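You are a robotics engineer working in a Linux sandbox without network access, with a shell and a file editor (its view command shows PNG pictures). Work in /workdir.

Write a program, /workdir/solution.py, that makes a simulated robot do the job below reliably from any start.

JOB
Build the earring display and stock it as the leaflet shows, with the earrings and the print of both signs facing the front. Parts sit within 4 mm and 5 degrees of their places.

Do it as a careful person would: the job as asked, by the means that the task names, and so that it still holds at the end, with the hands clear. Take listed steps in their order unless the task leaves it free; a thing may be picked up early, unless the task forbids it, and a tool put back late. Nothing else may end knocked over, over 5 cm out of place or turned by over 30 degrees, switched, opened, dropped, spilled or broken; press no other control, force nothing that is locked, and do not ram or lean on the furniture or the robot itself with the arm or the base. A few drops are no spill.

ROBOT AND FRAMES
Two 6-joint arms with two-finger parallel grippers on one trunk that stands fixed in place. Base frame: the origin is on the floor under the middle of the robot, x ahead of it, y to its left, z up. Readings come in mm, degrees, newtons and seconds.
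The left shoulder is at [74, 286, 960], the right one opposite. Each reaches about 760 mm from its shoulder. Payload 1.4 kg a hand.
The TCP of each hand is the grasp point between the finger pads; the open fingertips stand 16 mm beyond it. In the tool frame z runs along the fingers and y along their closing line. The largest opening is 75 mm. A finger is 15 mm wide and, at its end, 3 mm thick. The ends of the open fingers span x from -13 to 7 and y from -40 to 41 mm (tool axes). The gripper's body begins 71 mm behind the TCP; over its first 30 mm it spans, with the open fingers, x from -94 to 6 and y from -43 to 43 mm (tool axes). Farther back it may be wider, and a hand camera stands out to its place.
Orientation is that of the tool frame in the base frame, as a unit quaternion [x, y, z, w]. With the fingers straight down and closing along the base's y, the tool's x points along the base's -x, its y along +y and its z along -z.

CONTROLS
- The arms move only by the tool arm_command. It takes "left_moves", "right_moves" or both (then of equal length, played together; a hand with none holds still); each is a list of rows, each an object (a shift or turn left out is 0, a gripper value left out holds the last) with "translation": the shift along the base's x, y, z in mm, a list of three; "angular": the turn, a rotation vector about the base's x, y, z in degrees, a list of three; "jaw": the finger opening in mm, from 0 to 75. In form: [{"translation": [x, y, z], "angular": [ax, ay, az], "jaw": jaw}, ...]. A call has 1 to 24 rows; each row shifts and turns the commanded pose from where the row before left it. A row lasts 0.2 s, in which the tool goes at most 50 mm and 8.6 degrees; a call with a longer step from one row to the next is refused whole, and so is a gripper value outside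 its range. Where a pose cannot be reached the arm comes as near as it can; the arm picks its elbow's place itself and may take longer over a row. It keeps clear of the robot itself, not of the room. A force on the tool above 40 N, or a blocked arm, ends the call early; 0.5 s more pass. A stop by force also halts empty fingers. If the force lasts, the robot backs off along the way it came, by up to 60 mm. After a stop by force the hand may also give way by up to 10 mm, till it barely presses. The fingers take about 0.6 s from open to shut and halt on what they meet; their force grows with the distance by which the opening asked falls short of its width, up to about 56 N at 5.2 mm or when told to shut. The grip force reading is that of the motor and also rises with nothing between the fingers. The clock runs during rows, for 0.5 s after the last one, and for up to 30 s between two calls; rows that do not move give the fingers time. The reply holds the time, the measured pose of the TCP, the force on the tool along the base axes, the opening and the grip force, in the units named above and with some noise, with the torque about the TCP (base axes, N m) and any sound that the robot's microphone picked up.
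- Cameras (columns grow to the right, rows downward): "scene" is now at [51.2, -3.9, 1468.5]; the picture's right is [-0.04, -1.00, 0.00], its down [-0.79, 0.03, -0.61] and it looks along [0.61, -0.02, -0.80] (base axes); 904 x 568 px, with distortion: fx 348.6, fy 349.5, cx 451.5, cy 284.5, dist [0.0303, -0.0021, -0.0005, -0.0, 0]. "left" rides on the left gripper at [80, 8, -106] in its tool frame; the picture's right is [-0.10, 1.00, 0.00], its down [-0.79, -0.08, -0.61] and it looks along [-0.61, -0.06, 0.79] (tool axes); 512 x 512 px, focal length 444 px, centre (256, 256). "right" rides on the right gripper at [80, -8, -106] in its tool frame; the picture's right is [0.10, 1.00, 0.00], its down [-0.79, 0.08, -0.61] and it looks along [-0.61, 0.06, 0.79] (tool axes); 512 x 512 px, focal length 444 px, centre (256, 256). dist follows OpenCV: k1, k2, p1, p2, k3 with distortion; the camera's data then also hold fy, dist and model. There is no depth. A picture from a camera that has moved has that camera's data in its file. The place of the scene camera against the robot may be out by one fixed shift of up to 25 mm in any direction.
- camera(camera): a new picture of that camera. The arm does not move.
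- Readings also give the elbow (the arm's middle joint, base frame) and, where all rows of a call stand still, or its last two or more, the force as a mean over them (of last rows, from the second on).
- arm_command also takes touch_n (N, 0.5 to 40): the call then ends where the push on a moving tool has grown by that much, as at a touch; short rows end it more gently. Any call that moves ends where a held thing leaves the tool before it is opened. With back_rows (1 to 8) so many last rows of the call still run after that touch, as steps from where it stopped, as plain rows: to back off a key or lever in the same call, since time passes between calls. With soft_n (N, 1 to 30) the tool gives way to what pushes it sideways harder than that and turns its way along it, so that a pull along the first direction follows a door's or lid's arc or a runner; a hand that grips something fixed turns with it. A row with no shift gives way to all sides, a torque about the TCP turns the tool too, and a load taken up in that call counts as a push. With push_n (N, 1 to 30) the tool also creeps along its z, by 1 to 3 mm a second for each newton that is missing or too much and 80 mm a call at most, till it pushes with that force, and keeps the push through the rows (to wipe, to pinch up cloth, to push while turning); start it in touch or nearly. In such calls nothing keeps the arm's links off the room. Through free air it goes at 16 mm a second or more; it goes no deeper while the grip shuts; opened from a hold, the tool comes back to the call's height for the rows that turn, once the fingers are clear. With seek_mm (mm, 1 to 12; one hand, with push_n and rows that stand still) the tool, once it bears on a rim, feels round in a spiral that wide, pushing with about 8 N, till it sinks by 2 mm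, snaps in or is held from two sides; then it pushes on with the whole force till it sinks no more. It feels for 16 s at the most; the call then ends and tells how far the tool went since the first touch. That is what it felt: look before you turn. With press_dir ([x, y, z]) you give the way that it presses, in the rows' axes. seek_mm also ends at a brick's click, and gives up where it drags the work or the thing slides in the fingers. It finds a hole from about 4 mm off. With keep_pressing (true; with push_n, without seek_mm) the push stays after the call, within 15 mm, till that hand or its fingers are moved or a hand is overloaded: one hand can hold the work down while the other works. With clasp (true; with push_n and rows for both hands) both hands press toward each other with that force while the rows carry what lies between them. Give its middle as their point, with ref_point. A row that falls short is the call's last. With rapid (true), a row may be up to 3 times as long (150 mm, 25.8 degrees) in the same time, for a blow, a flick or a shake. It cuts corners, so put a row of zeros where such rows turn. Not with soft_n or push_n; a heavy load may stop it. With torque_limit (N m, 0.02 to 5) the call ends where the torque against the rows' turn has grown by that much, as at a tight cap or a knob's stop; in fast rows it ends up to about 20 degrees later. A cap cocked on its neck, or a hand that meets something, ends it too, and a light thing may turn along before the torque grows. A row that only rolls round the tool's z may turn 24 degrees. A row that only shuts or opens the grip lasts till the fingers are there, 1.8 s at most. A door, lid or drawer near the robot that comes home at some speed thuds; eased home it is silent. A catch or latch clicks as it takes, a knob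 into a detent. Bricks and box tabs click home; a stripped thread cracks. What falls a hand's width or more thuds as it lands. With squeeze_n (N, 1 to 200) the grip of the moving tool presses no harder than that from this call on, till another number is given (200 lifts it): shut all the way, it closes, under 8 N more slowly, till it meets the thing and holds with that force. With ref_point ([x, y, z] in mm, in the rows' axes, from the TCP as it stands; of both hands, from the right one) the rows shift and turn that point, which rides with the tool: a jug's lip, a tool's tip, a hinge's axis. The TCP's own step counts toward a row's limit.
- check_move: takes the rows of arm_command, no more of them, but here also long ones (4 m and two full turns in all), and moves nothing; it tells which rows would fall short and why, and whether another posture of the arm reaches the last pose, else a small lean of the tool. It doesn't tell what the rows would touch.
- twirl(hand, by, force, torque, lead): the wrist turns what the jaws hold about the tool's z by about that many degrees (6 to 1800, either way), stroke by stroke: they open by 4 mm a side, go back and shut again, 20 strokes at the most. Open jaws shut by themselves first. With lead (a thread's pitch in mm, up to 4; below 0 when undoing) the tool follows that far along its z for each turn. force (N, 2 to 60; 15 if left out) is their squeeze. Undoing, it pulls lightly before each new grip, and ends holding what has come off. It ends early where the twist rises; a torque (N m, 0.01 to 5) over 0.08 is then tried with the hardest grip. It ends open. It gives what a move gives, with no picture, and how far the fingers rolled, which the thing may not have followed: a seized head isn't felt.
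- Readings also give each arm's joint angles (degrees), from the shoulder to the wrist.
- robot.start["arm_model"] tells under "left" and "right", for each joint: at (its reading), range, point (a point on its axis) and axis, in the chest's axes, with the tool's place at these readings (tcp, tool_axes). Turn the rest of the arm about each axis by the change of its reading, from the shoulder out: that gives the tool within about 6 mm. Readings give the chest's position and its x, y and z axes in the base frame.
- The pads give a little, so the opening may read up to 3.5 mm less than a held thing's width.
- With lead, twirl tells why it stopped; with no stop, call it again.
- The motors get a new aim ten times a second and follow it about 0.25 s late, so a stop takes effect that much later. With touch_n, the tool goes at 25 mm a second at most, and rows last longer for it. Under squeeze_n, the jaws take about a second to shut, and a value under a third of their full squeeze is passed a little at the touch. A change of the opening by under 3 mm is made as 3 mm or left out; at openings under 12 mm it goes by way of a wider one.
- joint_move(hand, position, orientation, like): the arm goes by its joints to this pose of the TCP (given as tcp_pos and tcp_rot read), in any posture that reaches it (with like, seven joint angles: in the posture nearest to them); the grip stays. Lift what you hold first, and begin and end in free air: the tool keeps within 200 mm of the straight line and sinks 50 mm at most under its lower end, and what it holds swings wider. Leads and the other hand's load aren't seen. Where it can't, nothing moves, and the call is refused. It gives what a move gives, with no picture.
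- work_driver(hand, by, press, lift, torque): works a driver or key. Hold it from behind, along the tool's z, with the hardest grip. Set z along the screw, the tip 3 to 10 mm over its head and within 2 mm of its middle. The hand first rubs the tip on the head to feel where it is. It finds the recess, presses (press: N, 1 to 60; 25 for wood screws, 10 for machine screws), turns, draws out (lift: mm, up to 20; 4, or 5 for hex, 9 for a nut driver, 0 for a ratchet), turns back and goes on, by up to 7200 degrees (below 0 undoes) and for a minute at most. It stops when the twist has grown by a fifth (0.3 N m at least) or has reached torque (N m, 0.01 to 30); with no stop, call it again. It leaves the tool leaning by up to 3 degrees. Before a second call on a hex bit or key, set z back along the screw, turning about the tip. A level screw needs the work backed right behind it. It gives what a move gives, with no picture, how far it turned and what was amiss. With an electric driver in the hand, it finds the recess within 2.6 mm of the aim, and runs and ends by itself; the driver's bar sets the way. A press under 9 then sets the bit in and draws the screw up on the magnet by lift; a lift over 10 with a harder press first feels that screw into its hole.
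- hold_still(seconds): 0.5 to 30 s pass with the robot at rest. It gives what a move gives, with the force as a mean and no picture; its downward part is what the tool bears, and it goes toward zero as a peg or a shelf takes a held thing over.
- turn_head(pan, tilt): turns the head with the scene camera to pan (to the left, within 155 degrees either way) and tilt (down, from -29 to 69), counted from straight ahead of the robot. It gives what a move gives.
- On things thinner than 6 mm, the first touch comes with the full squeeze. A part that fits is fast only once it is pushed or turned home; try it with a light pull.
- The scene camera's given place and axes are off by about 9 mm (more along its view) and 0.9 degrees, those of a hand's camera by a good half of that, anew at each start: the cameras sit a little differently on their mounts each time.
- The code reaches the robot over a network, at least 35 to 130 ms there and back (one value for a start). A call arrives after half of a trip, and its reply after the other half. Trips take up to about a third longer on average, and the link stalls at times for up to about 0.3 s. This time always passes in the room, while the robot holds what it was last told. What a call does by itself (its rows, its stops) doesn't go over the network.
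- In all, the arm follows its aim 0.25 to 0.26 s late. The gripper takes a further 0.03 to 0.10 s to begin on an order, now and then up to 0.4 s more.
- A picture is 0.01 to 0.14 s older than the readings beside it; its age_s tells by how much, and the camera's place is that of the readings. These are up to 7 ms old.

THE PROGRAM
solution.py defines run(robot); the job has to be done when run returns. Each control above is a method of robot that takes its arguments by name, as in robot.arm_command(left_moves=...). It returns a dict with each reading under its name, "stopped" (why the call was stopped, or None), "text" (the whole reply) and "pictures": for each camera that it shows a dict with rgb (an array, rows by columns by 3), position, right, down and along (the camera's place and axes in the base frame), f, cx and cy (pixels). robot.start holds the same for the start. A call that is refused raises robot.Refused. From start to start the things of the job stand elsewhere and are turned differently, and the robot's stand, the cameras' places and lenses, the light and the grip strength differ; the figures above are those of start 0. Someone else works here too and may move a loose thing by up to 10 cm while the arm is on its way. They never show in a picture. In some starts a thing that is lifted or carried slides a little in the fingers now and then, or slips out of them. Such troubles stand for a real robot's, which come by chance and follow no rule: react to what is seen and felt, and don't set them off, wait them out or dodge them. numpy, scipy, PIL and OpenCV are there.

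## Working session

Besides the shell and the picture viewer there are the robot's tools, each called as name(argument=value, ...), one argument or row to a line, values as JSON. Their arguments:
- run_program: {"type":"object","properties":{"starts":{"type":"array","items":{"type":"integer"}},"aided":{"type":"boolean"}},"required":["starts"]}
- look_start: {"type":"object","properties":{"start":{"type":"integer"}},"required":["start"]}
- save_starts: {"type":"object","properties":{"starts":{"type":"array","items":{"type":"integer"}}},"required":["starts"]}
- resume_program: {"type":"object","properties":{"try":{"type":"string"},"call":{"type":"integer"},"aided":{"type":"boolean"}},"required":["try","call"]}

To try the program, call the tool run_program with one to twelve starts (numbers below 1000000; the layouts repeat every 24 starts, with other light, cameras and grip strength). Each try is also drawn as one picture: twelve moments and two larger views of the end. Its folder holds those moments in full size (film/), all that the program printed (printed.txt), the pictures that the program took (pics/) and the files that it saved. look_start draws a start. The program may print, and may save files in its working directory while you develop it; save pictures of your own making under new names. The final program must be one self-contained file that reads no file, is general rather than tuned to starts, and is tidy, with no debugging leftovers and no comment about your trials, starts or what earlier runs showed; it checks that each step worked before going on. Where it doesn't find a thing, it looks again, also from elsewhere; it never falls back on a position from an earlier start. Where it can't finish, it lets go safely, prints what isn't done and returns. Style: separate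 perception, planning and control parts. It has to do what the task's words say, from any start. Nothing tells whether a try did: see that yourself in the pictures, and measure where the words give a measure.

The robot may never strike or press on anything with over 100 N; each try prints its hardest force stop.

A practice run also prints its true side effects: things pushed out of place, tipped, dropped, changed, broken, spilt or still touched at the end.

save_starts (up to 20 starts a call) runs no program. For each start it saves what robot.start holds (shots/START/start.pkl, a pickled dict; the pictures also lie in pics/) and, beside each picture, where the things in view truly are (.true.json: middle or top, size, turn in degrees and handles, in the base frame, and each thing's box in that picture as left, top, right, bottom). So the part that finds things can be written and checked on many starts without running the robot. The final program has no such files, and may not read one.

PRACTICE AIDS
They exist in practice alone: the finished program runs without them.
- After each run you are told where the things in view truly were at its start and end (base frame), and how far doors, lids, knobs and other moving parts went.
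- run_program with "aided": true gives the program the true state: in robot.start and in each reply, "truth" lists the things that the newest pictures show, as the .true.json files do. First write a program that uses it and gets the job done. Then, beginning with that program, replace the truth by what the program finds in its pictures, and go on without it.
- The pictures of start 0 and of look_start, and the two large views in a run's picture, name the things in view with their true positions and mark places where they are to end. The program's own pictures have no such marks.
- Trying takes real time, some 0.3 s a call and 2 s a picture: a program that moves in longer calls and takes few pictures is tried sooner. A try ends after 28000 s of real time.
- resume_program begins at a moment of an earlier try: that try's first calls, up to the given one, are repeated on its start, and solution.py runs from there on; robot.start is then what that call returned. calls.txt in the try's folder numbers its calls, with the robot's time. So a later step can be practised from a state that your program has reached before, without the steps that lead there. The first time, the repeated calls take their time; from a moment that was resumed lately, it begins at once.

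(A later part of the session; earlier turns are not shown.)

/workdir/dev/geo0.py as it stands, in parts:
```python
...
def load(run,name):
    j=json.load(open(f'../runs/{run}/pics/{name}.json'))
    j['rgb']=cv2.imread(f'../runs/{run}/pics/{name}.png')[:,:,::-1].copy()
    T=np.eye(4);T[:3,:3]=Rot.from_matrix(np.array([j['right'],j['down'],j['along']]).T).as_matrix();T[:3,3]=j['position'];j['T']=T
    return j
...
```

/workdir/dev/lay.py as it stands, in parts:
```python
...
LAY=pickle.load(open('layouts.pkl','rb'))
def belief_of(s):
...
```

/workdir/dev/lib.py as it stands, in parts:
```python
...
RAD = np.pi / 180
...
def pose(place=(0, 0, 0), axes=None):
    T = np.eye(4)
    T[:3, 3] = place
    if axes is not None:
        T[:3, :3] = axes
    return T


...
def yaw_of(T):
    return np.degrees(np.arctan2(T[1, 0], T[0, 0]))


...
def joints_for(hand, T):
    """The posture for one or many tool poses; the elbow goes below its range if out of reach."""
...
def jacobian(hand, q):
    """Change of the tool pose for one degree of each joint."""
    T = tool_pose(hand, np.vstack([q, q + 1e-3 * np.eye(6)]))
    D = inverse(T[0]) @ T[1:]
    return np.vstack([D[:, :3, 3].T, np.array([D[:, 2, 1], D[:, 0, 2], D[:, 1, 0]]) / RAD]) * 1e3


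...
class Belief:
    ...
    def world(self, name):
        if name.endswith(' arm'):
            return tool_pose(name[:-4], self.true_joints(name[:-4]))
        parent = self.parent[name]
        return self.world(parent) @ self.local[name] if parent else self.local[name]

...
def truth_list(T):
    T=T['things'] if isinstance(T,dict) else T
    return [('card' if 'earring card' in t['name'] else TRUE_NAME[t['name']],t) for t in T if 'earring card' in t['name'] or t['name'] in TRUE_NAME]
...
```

```bash
cd /workdir/dev; cat dv.py rec.py e6.py lay.py; cat p1.py
```

```text
# development helpers (not part of the program)
import pickle,sys,time,os
np.set_printoptions(precision=2,suppress=True,linewidth=200)
TRUE_NAME={'display base':'base','stepped side':'side','display shelf':'shelf','header sign':'header','price sign':'price','card rest':'card rest','slotted rest':'side rest'}
def truth_list(T):
    T=T['things'] if isinstance(T,dict) else T
    return [('card' if 'earring card' in t['name'] else TRUE_NAME[t['name']],t) for t in T if 'earring card' in t['name'] or t['name'] in TRUE_NAME]
def from_truth(belief,T,noise=0,spread=(5,1.5)):
    L=truth_list(T); P=lambda t:flat(*t['centre'][:2],t['yaw']); of=lambda k:[t for a,t in L if a==k]
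    nz=lambda:nudge(RANDOM.normal(0,1,6)*[1,1,0,0,0,.2]*noise)
    for t in of('base'): belief.put('base','table',P(t)@nz(),lying(*spread))
    for i,t in enumerate(of('shelf')): belief.put('shelf %d'%(i+1),'table',P(t)@nz(),lying(*spread))
    s=of('side')
    if len(s)==2: belief.put('side rest','table',flat(*np.mean([t['centre'][:2] for t in s],0),s[0]['yaw'])@nz(),lying(*spread))
    for t in of('header'):
        c=of('card'); belief.put('card rest','table',flat(*np.mean([k['centre'][:2] for k in c],0),t['yaw'])@shift(0,70.5)@nz(),lying(*spread))
    for n,r,l in SUPPLY:
        if r in belief.parent: belief.put(n,r,l,[.3,.6,.1,.1,.6,.2] if kind_of(n)=='side' else [.6,.3,.1,1.5,.1,.4])
def draw_fit(view,fits,k=1.5,text=''):
    im=cv2.resize(view.image.clip(0,255).astype(np.uint8),None,fx=k,fy=k,interpolation=cv2.INTER_CUBIC)
    m=cv2.resize(view.mask.astype(np.uint8),im.shape[1::-1]); cv2.drawContours(im,cv2.findContours(m,cv2.RETR_LIST,cv2.CHAIN_APPROX_SIMPLE)[0],-1,(80,80,255),1)
    for f in fits:
        if not f.found: continue
        for u,t in zip(f.spots.pixels,f.trust): cv2.circle(im,tuple(((u+.5)*k-.5).round().astype(int)),1,(0,255,0) if t>.3 else (255,0,0),-1 if k>1.9 else 0)
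    if view.camera!='scene': im=im[::-1,::-1].copy()
    for i,t in enumerate(text.split('\n')): cv2.putText(im,t,(4,14+14*i),0,.45,(255,255,0),1)
    return im
def save_sheet(ims,cols,out='/tmp/s.png'):
    h=max(i.shape[0] for i in ims); w=max(i.shape[1] for i in ims); ims=[np.pad(i,((0,h-i.shape[0]),(0,w-i.shape[1]),(0,0))) for i in ims]; ims+=[ims[0]*0]*(-len(ims)%cols)
    cv2.imwrite(out,np.vstack([np.hstack(ims[i:i+cols]) for i in range(0,len(ims),cols)])[:,:,::-1])
class Recorder:
    def __init__(s,robot): s.r=robot; s.start=robot.start; s.Refused=robot.Refused; s.log=[]; s.n=0; s.truth=robot.start.get('truth'); s.t=0
    def __getattr__(s,name):
        def call(**kw):
            r=getattr(s.r,name)(**kw); s.n+=1; s.t=r.get('time',s.t)
            if r.get('truth') is not None: s.truth=r['truth']
            s.log.append((s.n,name,kw,{k:({c:{a:b for a,b in p.items() if a!='rgb'} for c,p in v.items()} if k=='pictures' else v) for k,v in r.items()})); return r
        return call
    def save(s): pickle.dump(s.log,open('log.pkl','wb'))
def true_of(rob,kind): return [(t['centre'],t['yaw'],t['tilt']) for k,t in truth_list(rob.truth) if k==kind]
PARK={'left':np.array([52,-9,107,72,0,0.]),'right':np.array([-22,-18,112,76,0,0.])}
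def begin(robot):
    rig=Rig(robot); B=rig.belief
    for h in HANDS: rig.arms[h].follow([PARK[h]])
    robot.turn_head(pan=0,tilt=54); robot.camera(camera='scene'); from_truth(B,robot.truth,2); fence=surroundings(B)
    for h in HANDS:
        a=rig.arms[h]; sp=Space(B,h,fence); names=['base']
        q=ranked_views(sp,B.world('base')[:3,3],names,lambda b:b.sensitivity(h,'base'),near=300,far=380)[0]
        a.follow(route(sp,a.joints,q,75))
        for j in (25,50,75):
            a.set_jaw(j); v=rig.view(h); f=Fit(B,v,lambda b:dots_of_fingers(b,v)); B.adopt(f.belief)
        v.mask=v.robot_mask(B); f=best_fit(B,v,B.things(),4); B.adopt(f.belief); print(h,'first %.2f'%f.share(),B.offset[h],gap(MOUNT[h],B.local[h+' camera']))
        a.follow(route(sp,a.joints,PARK[h],75))
    return rig,fence
def look(rig,h,names,tag='',tries=2):
    B=rig.belief; v=rig.view(h); f=best_fit(B,v,names,tries); B.adopt(f.belief)
    cv2.imwrite('fit%03d.jpg'%rig.robot.n,draw_fit(v,[f],1.5,'%d %s %.2f'%(rig.robot.n,tag,f.share()))[:,:,::-1]); return f
def run(robot):
    robot=Recorder(robot)
    try: go(robot)
    finally: robot.save()
def go(robot):
    rig,fence=begin(robot); B=rig.belief; h='right'; a=rig.arms[h]
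    def rep(tag):
        rig.run({h:[{},{},{}]}); print(tag,'tcp',B.world(h)[:3,3].round(1),'dq',joints_for(h,a.command)-B.read[h],'F',rig.force[h],'JF',(a.frame[:3,:3]@jacobian(h,a.joints)[:3]).T@-rig.force[h]/RAD/1000)
    def base(): robot.camera(camera='scene'); print('   base',true_of(robot,'base'))
    # press on the base with open fingers
    P=B.world('base'); T=P@pinch(np.array([20,-45,20.]),-20,X,-1)
    a.follow(route(Space(B,h,fence),a.joints,a.posture_for(shift(z=30)@T),75)); look(rig,h,['base']); T=B.world('base')@pinch(np.array([20,-45,20.]),-20,X,-1)
    a.glide(shift(z=4)@T); print('settle',a.settle(shift(z=4)@T,shift(z=4)@T@shift(z=15),np.array([.7,.7,.7,.5,.5,.5]))); rep('hover'); print(T[:3,3])
    for f in (0,5,10,20,28):
        a.move([a.posture_for(T)]*2,push=-f*Z); rep('press %d'%f)
    base()
    for f in (10,20,28):
        T0=B.world(h)
        for d in (10,20):
            a.move(a.posture_for(between(shift(d-10)@T0,shift(d)@T0,3)),push=-f*Z); rep('drag %d %d'%(f,d))
        base()
    T0=B.world(h); c=carry(T0,15*Z)
    a.move(a.posture_for(np.array([turn_about(c,Z,t)@T0 for t in range(2,16,2)])),push=-25*Z); rep('twist'); base()
    a.glide(shift(z=30)@B.world(h),free=False)
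    # pinch the rim
    t=true_of(robot,'base')[0]; B.put('base','table',flat(*t[0][:2],t[1]),lying(2,1)); G=pinch(np.array([101.7,-25,10.]),-25,X,-1); a.set_jaw(29)
    a.follow(route(Space(B,h,fence),a.joints,a.posture_for(shift(z=35)@B.world('base')@G),30)); print(look(rig,h,['base']).share(),a.opening)
    T=shift(z=13)@B.world('base')@G; a.glide(T); print('settle',a.settle(T,T@shift(z=15),np.array([1,.5,1,1,1,1])))
    a.glide(B.world('base')@G,3,free=False); rep('in'); print((B.world('base')@G)[:3,3]); a.set_jaw(0); print('opening',a.opening); base()
    T0=B.world(h)
    for d in (-15,-30): a.move(a.posture_for(between(shift(d+15)@T0,shift(d)@T0,4)),free=False); rep('pull'); base()
    T0=B.world(h); c=B.world('base')[:3,3]-30*X
    for t in (-8,-16): a.move(a.posture_for(np.array([turn_about(c,Z,t+8-k)@T0 for k in (2,4,6,8)])),free=False); rep('turn'); base()
    a.relax(); a.set_jaw(31); a.glide(shift(z=30)@B.world(h),free=False)
from lib import *
LAY=pickle.load(open('layouts.pkl','rb'))
def belief_of(s):
    B=Belief()
    for h in HANDS: B.read[h]=np.array([20*SIGN[h],-10,100,70,0,0.]); B.opening[h]=75
    T=LAY[s]; from_truth(B,T)
    if 'side rest' not in B.parent:
        B.put('side rest','table',flat(740,270,-90),lying(1,1))
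        for n,r,l in SUPPLY[:2]: B.put(n,r,l,np.zeros(6))
    fan=[t['centre'] for t in T if 'fan van' in t['name']]; fan=fan[0] if fan else {8:(537,-616),13:(437,-766),18:(437,-666),21:(487,-716),1:(537,-716),3:(537,-716)}[s]
    return B,fan[0]-157,fan[1]+216
def top(B,edge,right,k=.42,extra=()):
    im=np.full((int(720*k),int(1000*k),3),255,np.uint8); px=lambda P:np.c_[(right+1000-P[:,1]-20)*k,(edge+620-P[:,0])*k].astype(np.int32)
    cv2.polylines(im,[px(np.array([[edge,right+1100],[edge,right],[1100,right]]))],False,(0,0,0),1)
    for h in HANDS: cv2.circle(im,tuple(px(ROOT[h][None])[0].tolist()),int(531*k),(200,200,255),1)
    for n,T,c in [(n,B.world(n),(0,120,0)) for n in B.things()]+list(extra):
        s=SHAPES[kind_of(n)]; P=carry(T,corners(*s.bounds.T[:2],(0,))[[0,1,3,2]]); cv2.polylines(im,[px(P)],True,c,1)
        if n=='base': cv2.polylines(im,[px(carry(T,np.array([[-26,-80,0],[26,-80,0.]])))],False,c,2)
    return im
if __name__=='__main__':
    ims=[]
    for s in range(24):
        B,e,r=belief_of(s); im=top(B,e,r); cv2.putText(im,str(s),(5,20),0,.6,(255,0,0),2); ims.append(im)
    save_sheet(ims,4)
from lib import *
# feasibility of placing each part for display poses
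def blank():
    B=Belief()
    for h in HANDS: B.read[h]=np.array([0,0,90,60,0,0.]); B.opening[h]=75
    return B
fence=Shape([((1500,0,0),(1600,10,10))],[])
seats=[('side 1','base',shift(85,17,6)),('side 2','base',shift(-85,17,6))]+[('shelf %d'%(k+1),'base',shift(0,17+TENON_Y[k],6+STEP_TOP[k])) for k in range(3)]
seats+=[('card %d'%(2*k+j+1),'shelf %d'%(k+1),shift(37*(2*j-1),0,3)) for k in range(3) for j in range(2)]+[('price','base',shift(0,-80,8)),('header','base',shift(0,17+NOTCH_Y,6+NOTCH_FLOOR))]
def test(x,y,yaw,hands):
    B=blank(); B.put('base','table',flat(x,y,yaw),np.zeros(6)); out=[]
    for n,p,l in seats:
        k=kind_of(n); G,th=grips_for(k); S=B.world(p)@l; GG=np.array([g for g,c in G]); cost=np.array([c for g,c in G])
        for h in hands[k]:
            sp=Space(B,h,fence,alone=True); ok=np.ones(len(G),bool); room=np.full(len(G),99.)
            for up in (0,30):
                q=joints_for(h,shift(z=up)@S@GG); ok&=sp.slack(q)>3
                if ok.any(): room[ok]=np.minimum(room[ok],sp.clearance(q[ok],th+8))
            ok&=room>5
            if ok.any():
                i=np.flatnonzero(ok)[cost[ok].argmin()]; g=GG[i]
                out.append('%s%s:%d(%.0f,%+.0f%s)'%(n[0]+n[-1],h[0].upper(),ok.sum(),carry(g,TIP*Z)[0],np.degrees(np.arctan2(g[1 if k=='side' else 0,2],-g[2,2])),'' if k=='side' else 'rl'[int(g[0,0]<0)]))
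            else: out.append('%s%s:--'%(n[0]+n[-1],h[0].upper()))
        B.put(n,p,l,np.zeros(6))
    print(x,y,yaw,' '.join(out))
H=dict(side=['left'],shelf=HANDS,card=['right'],price=['right'],header=['right'])
for x,y,yaw in [(400,-80,-90),(440,0,-90),(440,90,-90),(485,0,-90),(485,50,-90),(485,50,-100),(485,50,-110),(485,-40,-90),(520,0,-90),(520,0,-105)]: test(x,y,yaw,H)
```

```bash
cd /workdir/dev; python3 lay.py; ls ../runs/010_start19 ../runs/010_start19/*/ | head -70
```

```text
../runs/010_start19:
calls.txt
film
film.png
fit022.jpg
fit061.jpg
log.pkl
pics
printed.txt
solution.py

../runs/010_start19/film/:
00_0s.png
01_8s.png
02_21s.png
03_32s.png
04_43s.png
05_53s.png
06_63s.png
07_71s.png
08_82s.png
09_85s.png
10_90s.png
11_97s.png

../runs/010_start19/pics/:
000_left.json
000_left.png
000_right.json
000_right.png
000_scene.json
000_scene.png
005_scene.json
005_scene.png
009_left.json
009_left.png
011_left.json
011_left.png
013_left.json
013_left.png
019_right.json
019_right.png
021_right.json
021_right.png
023_right.json
023_right.png
027_right.json
027_right.png
047_scene.json
047_scene.png
052_scene.json
052_scene.png
057_scene.json
057_scene.png
062_scene.json
062_scene.png
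065_scene.json
065_scene.png
070_right.json
070_right.png
076_scene.json
076_scene.png
079_scene.json
079_scene.png
082_scene.json
082_scene.png
085_scene.json
085_scene.png
088_scene.json
088_scene.png
```

View /workdir/start0/pics/000_scene.png

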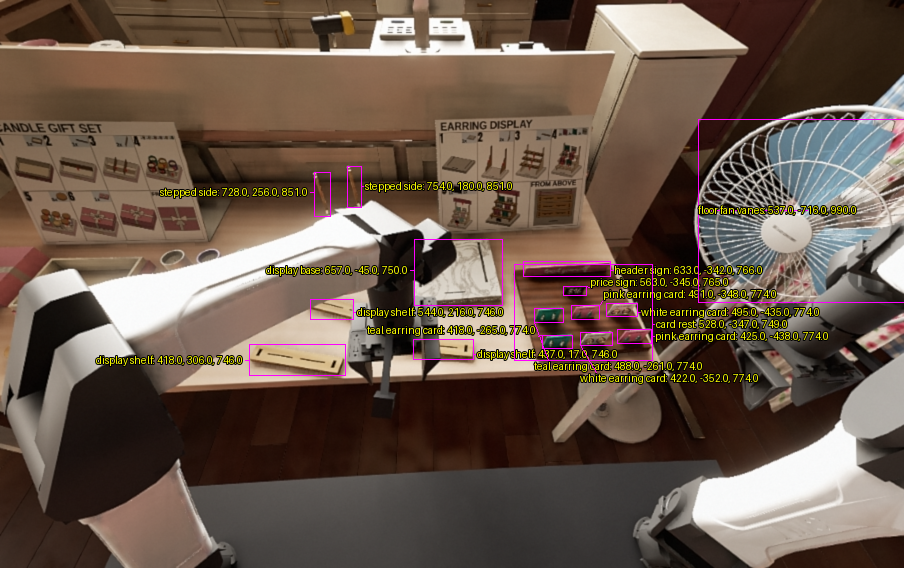

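View /tmp/s.png

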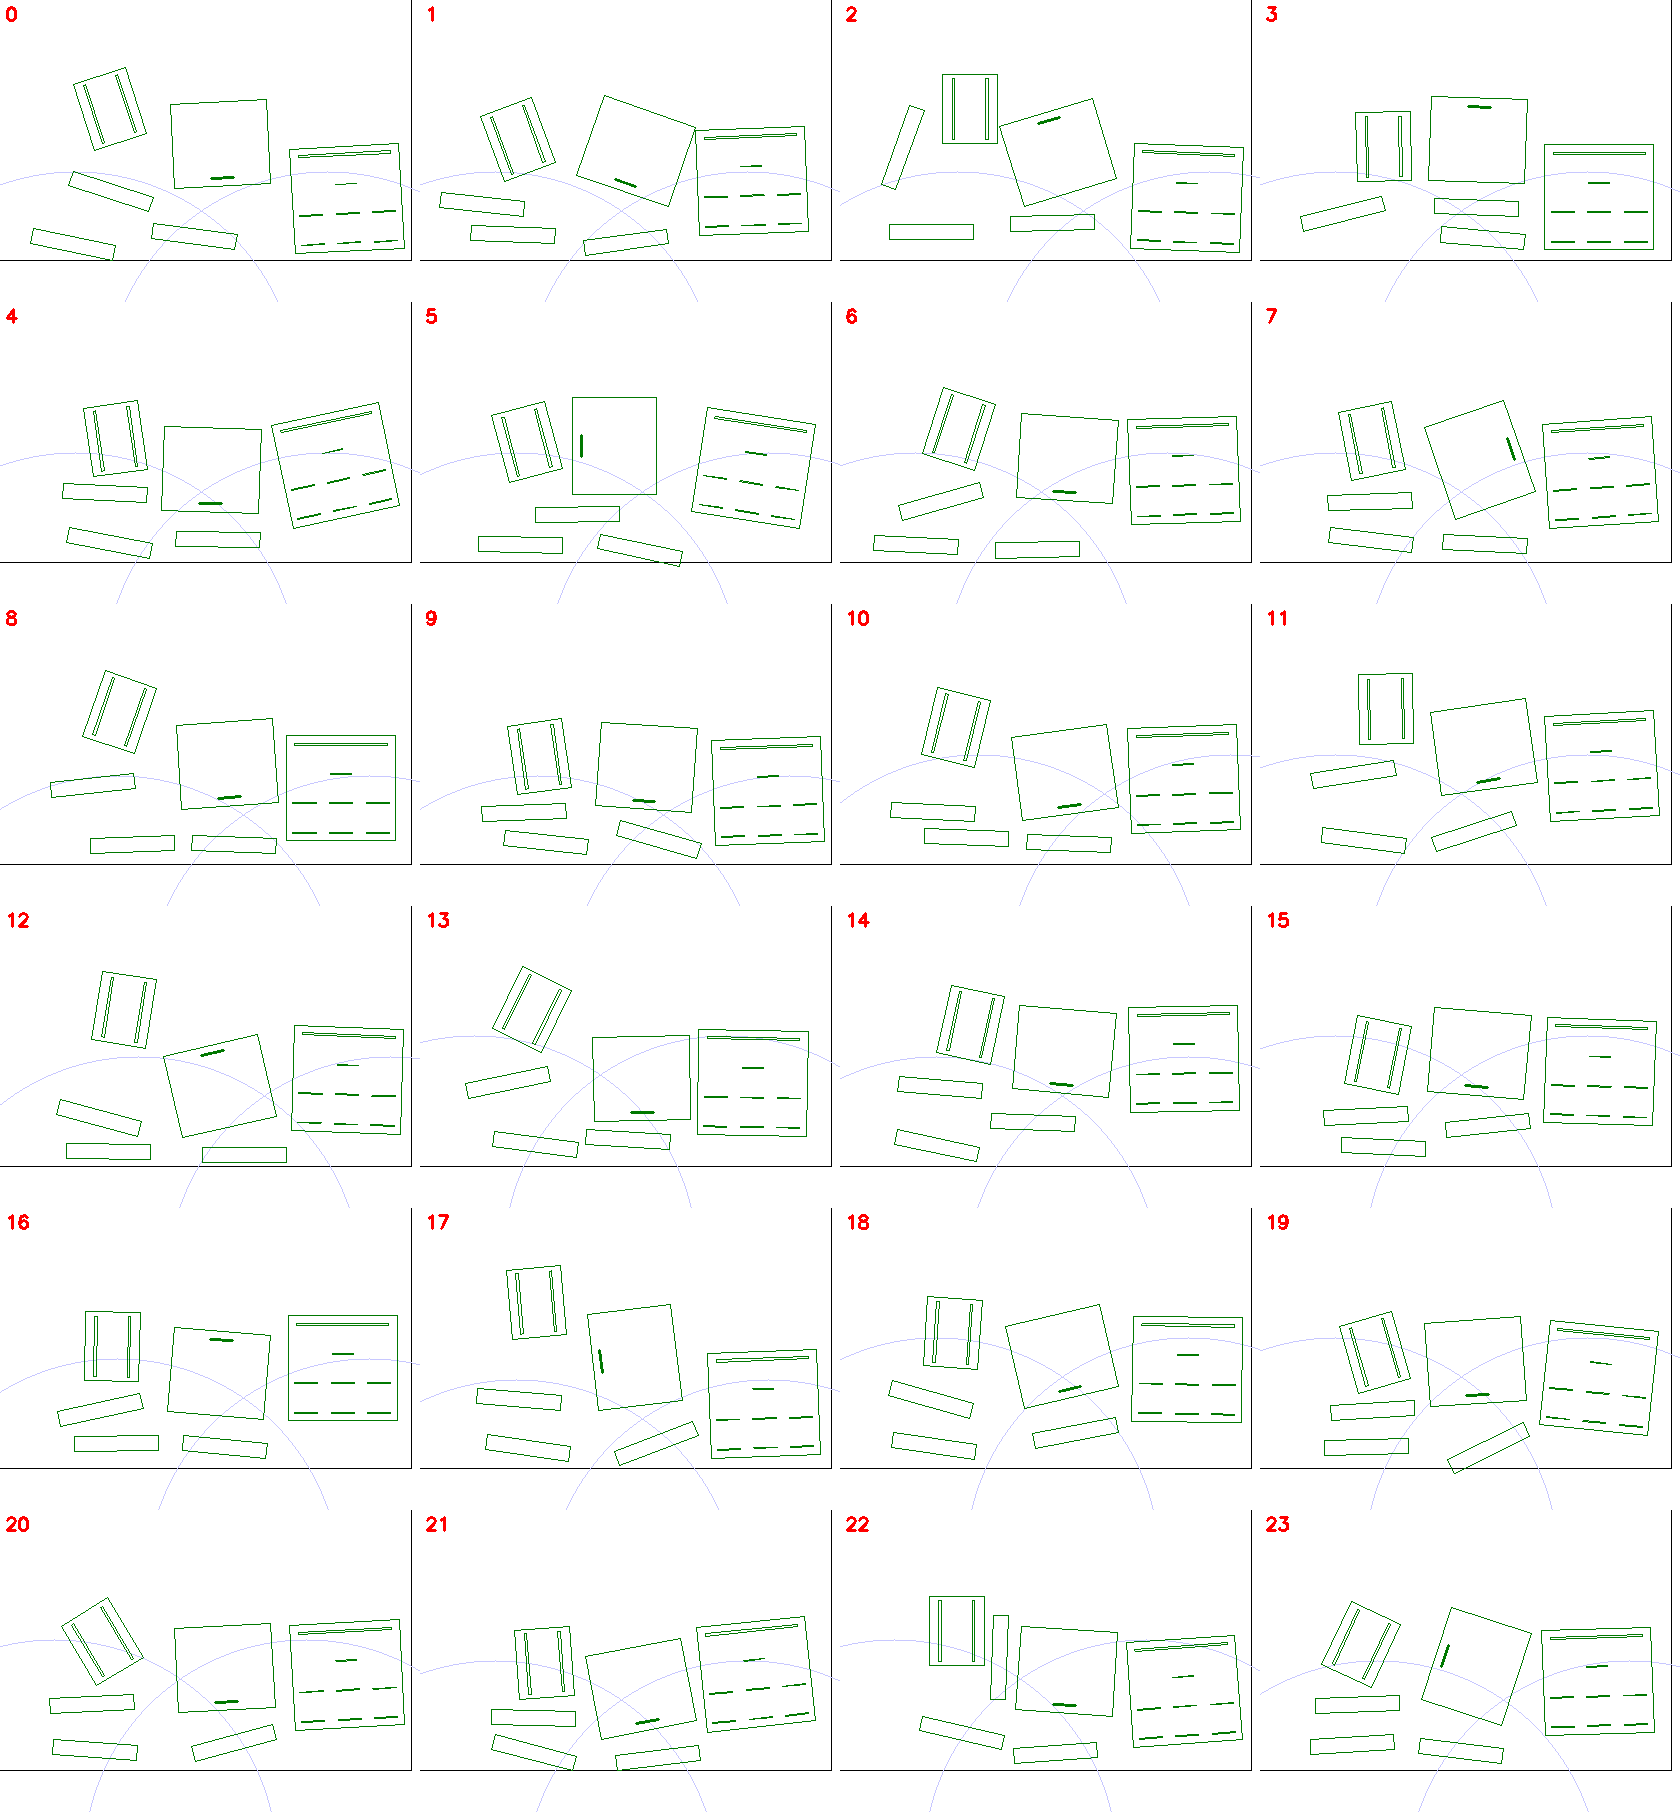

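View /workdir/runs/010_start19/pics/005_scene.png

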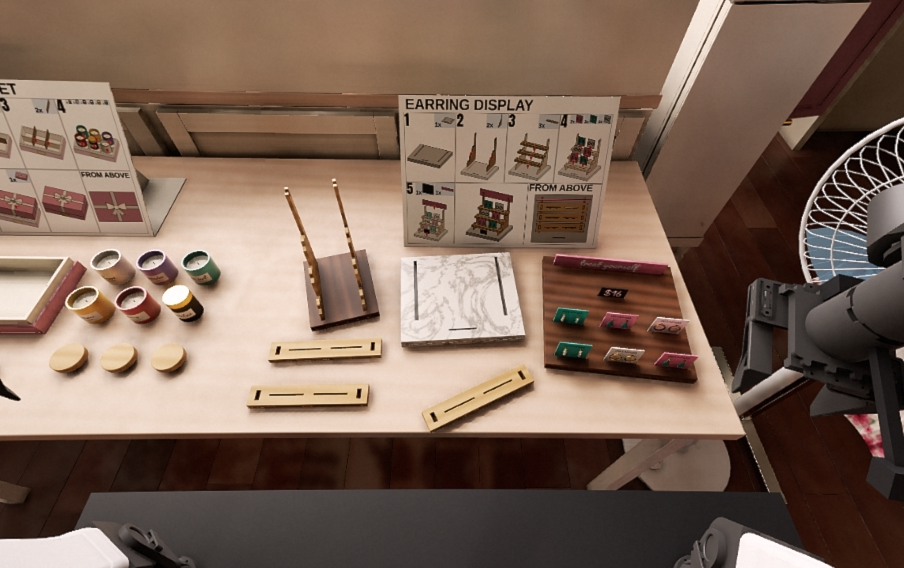

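```bash
cd /workdir/dev; cat > k3.py <<'E'
from lib import *
L=pickle.load(open('../runs/010_start19/log.pkl','rb')); st=pickle.load(open('../shots/19/start.pkl','rb'))
h='right'; C=pose(st[h+'_tcp_pos'],Rotation.from_quat(st[h+'_tcp_rot']).as_matrix()); D=[];W=[]
for n,name,kw,r in L:
    if name!='arm_command': continue
    for row in kw.get(h+'_moves',[]):
        C=pose(C[:3,3]+row.get('translation',0),Rotation.from_rotvec(row.get('angular',[0,0,0]),degrees=True).as_matrix()@C[:3,:3])
    if kw.get(h+'_moves')==[{},{},{}]:
        T=pose(r[h+'_tcp_pos'],Rotation.from_quat(r[h+'_tcp_rot']).as_matrix()); q=joints_for(h,T); J=jacobian(h,q); R=T[:3,:3]
        tau=(R@J[:3]).T@-np.array(r[h+'_force'])/RAD/1000+(R@J[3:]).T@-np.array(r[h+'_torque']); dq=joints_for(h,C)-q
        D.append(dq);W.append(tau); print(n,dq,tau)
D=np.array(D);W=np.array(W)
for j in range(6): print(j,np.polyfit(D[:,j]*RAD,W[:,j],1))
E
python3 k3.py; python3 - <<'E'
import sys; sys.path.insert(0,'/workdir/dev')
import os; os.chdir('/workdir/dev')
from lay import *
for s in range(24):
    B,e,r=belief_of(s); f=lambda n:'(%.0f,%.0f,%.0f)'%(*B.world(n)[:2,3],yaw_of(B.world(n)))
    print(s,e,r,'base',f('base'),'srest',f('side rest'),'crest',f('card rest'))
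print([ (t['name'],t['centre'],t['tilt'],t.get('size')) for k,t in truth_list(LAY[19])])
E
```

```text
28 [ 0.21  0.88 -0.69  0.28 -0.35 -0.24] [ 0.22 -0.27 -1.15 -0.92  0.08  0.13]
30 [ 0.18  0.68  0.62 -0.83 -0.35  0.29] [ 0.2   0.76  0.4  -0.01  0.1   0.08]
32 [ 0.13  2.46  1.17 -0.18 -0.09  0.26] [ 0.56  3.46  1.61 -0.01  0.11  0.02]
34 [0.15 4.06 2.02 0.18 0.01 0.38] [ 0.1   5.71  2.61 -0.1   0.02  0.07]
36 [0.13 7.39 3.54 0.95 0.44 0.35] [ 0.21 10.52  5.77  0.61  0.21 -0.03]
38 [0.08 9.42 4.56 1.61 0.75 0.35] [ 0.14 12.62  6.46  0.39  0.15  0.03]
41 [-0.56  5.34  1.34 -0.99 -0.49 -0.79] [-0.44  5.98  1.89 -0.91 -0.22 -0.08]
43 [-0.77  5.4   1.46 -3.04 -0.5  -1.13] [-0.65  6.26  1.67 -1.38 -0.27 -0.05]
46 [-0.52  7.66  2.94 -1.04 -0.23 -0.48] [-0.92  9.56  3.91 -0.95 -0.21 -0.01]
48 [-0.73  7.93  2.73 -2.76 -0.98 -0.84] [-0.58 10.19  4.3  -0.98 -0.18 -0.11]
51 [-0.53  9.76  4.31 -1.78 -0.93 -0.53] [-0.52 12.2   5.49 -0.88 -0.34  0.  ]
53 [-0.71  9.86  4.46 -3.74 -1.7  -0.93] [-0.71 12.86  5.65 -1.24 -0.33 -0.06]
56 [ 0.27  9.34  3.97 -1.94 -0.19 -3.11] [ 0.91 12.45  5.95 -0.66  0.08 -0.44]
64 [-0.28  0.88  0.33 -0.54 -0.13  0.22] [0.12 0.43 0.26 0.04 0.02 0.05]
68 [ 0.59 -1.21  0.46  2.89 -0.04  1.02] [ 0.32 -0.31  2.    1.48  0.02  0.05]
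71 [ 0.77 -1.7   0.64  5.05  0.66  0.58] [ 1.11 -1.37  1.76  1.63  0.35 -0.01]
74 [ 0.39 -1.32  0.59  2.52 -0.89  5.25] [ 0.5  -0.33  1.4   1.14 -0.07  0.73]
77 [ 0.33 -1.28  0.57  2.8  -1.27  5.49] [ 0.19 -0.66  0.84  0.85 -0.12  0.83]
0 [60.9   0.09]
1 [71.26  0.34]
2 [76.95  0.21]
3 [21.66 -0.1 ]
4 [13.87  0.05]
5 [7.83 0.02]
0 380.0 -500.0 base (657,-45,-87) srest (741,218,-72) crest (527,-346,-87)
1 380 -500 base (640,-35,-109) srest (668,247,-70) crest (569,-310,-88)
2 380.0 -400.0 base (637,60,107) srest (740,270,-90) crest (529,-246,-92)
3 380 -500 base (666,-39,88) srest (651,185,-89) crest (530,-328,-90)
4 330.0 -500.0 base (550,-24,-92) srest (624,205,-82) crest (560,-319,-78)
5 330.0 -450.0 base (607,66,180) srest (616,276,-75) crest (554,-265,-99)
6 330.0 -500.0 base (577,-61,-94) srest (648,197,-108) crest (549,-339,-88)
7 330.0 -500.0 base (574,-43,19) srest (620,214,-79) crest (544,-331,-86)
8 380 -400 base (619,39,-86) srest (742,295,-109) crest (561,-232,-90)
9 380.0 -400.0 base (611,41,-94) srest (636,296,-82) crest (554,-249,-88)
10 330.0 -350.0 base (549,95,-82) srest (656,354,-104) crest (532,-189,-88)
11 330.0 -500.0 base (609,-53,-82) srest (700,180,-89) crest (564,-334,-87)
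12 330.0 -350.0 base (521,106,103) srest (702,334,-99) crest (536,-197,-92)
13 280 -550 base (489,-98,-89) srest (654,163,-116) crest (479,-362,-91)
14 330.0 -450.0 base (604,-4,-95) srest (668,219,-102) crest (586,-289,-89)
15 280.0 -500.0 base (549,-42,-95) srest (545,199,-101) crest (506,-329,-92)
16 330.0 -400.0 base (556,59,85) srest (620,313,-91) crest (568,-236,-90)
17 380.0 -450.0 base (644,19,-173) srest (775,253,-85) crest (534,-289,-88)
18 280 -450 base (546,1,-77) srest (602,262,-94) crest (515,-297,-91)
19 280.0 -500.0 base (534,-33,-86) srest (556,206,-74) crest (495,-327,-96)
20 280.0 -550.0 base (523,-105,-87) srest (586,186,-59) crest (507,-397,-87)
21 330 -500 base (524,-46,-79) srest (586,184,-86) crest (559,-320,-84)
22 280.0 -550.0 base (516,-110,-94) srest (612,152,-90) crest (468,-389,-86)
23 330.0 -400.0 base (577,64,162) srest (630,339,-115) crest (542,-224,-88)
[('display base', [534.0, -33.0, 750.0], 0, [230.0, 200.0, 20.0]), ('stepped side', [546.0, 245.0, 851.0], 0, [6.0, 144.0, 215.0]), ('stepped side', [567.0, 168.0, 851.0], 0, [6.0, 144.0, 215.0]), ('display shelf', [331.0, 226.0, 746.0], 0, [200.0, 36.0, 12.0]), ('display shelf', [418.0, 212.0, 746.0], 0, [200.0, 36.0, 12.0]), ('display shelf', [329.0, -65.0, 746.0], 0, [200.0, 36.0, 12.0]), ('pink earring card', [460.0, -324.0, 774.0], 0, [55.0, 5.0, 60.0]), ('teal earring card', [400.0, -230.0, 774.0], 0, [55.0, 5.0, 60.0]), ('white earring card', [450.0, -410.0, 774.0], 0, [55.0, 5.0, 60.0]), ('pink earring card', [381.0, -403.0, 774.0], 0, [55.0, 5.0, 60.0]), ('teal earring card', [469.0, -237.0, 774.0], 0, [55.0, 5.0, 60.0]), ('white earring card', [390.0, -316.0, 774.0], 0, [55.0, 5.0, 60.0]), ('header sign', [600.0, -339.0, 766.0], 0, [220.0, 5.0, 44.0]), ('price sign', [531.0, -332.0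, 765.0], 0, [50.0, 2.0, 42.0]), ('slotted rest', [556.0, 207.0, 747.0], 0, [130.0, 165.0, 15.0])]
```

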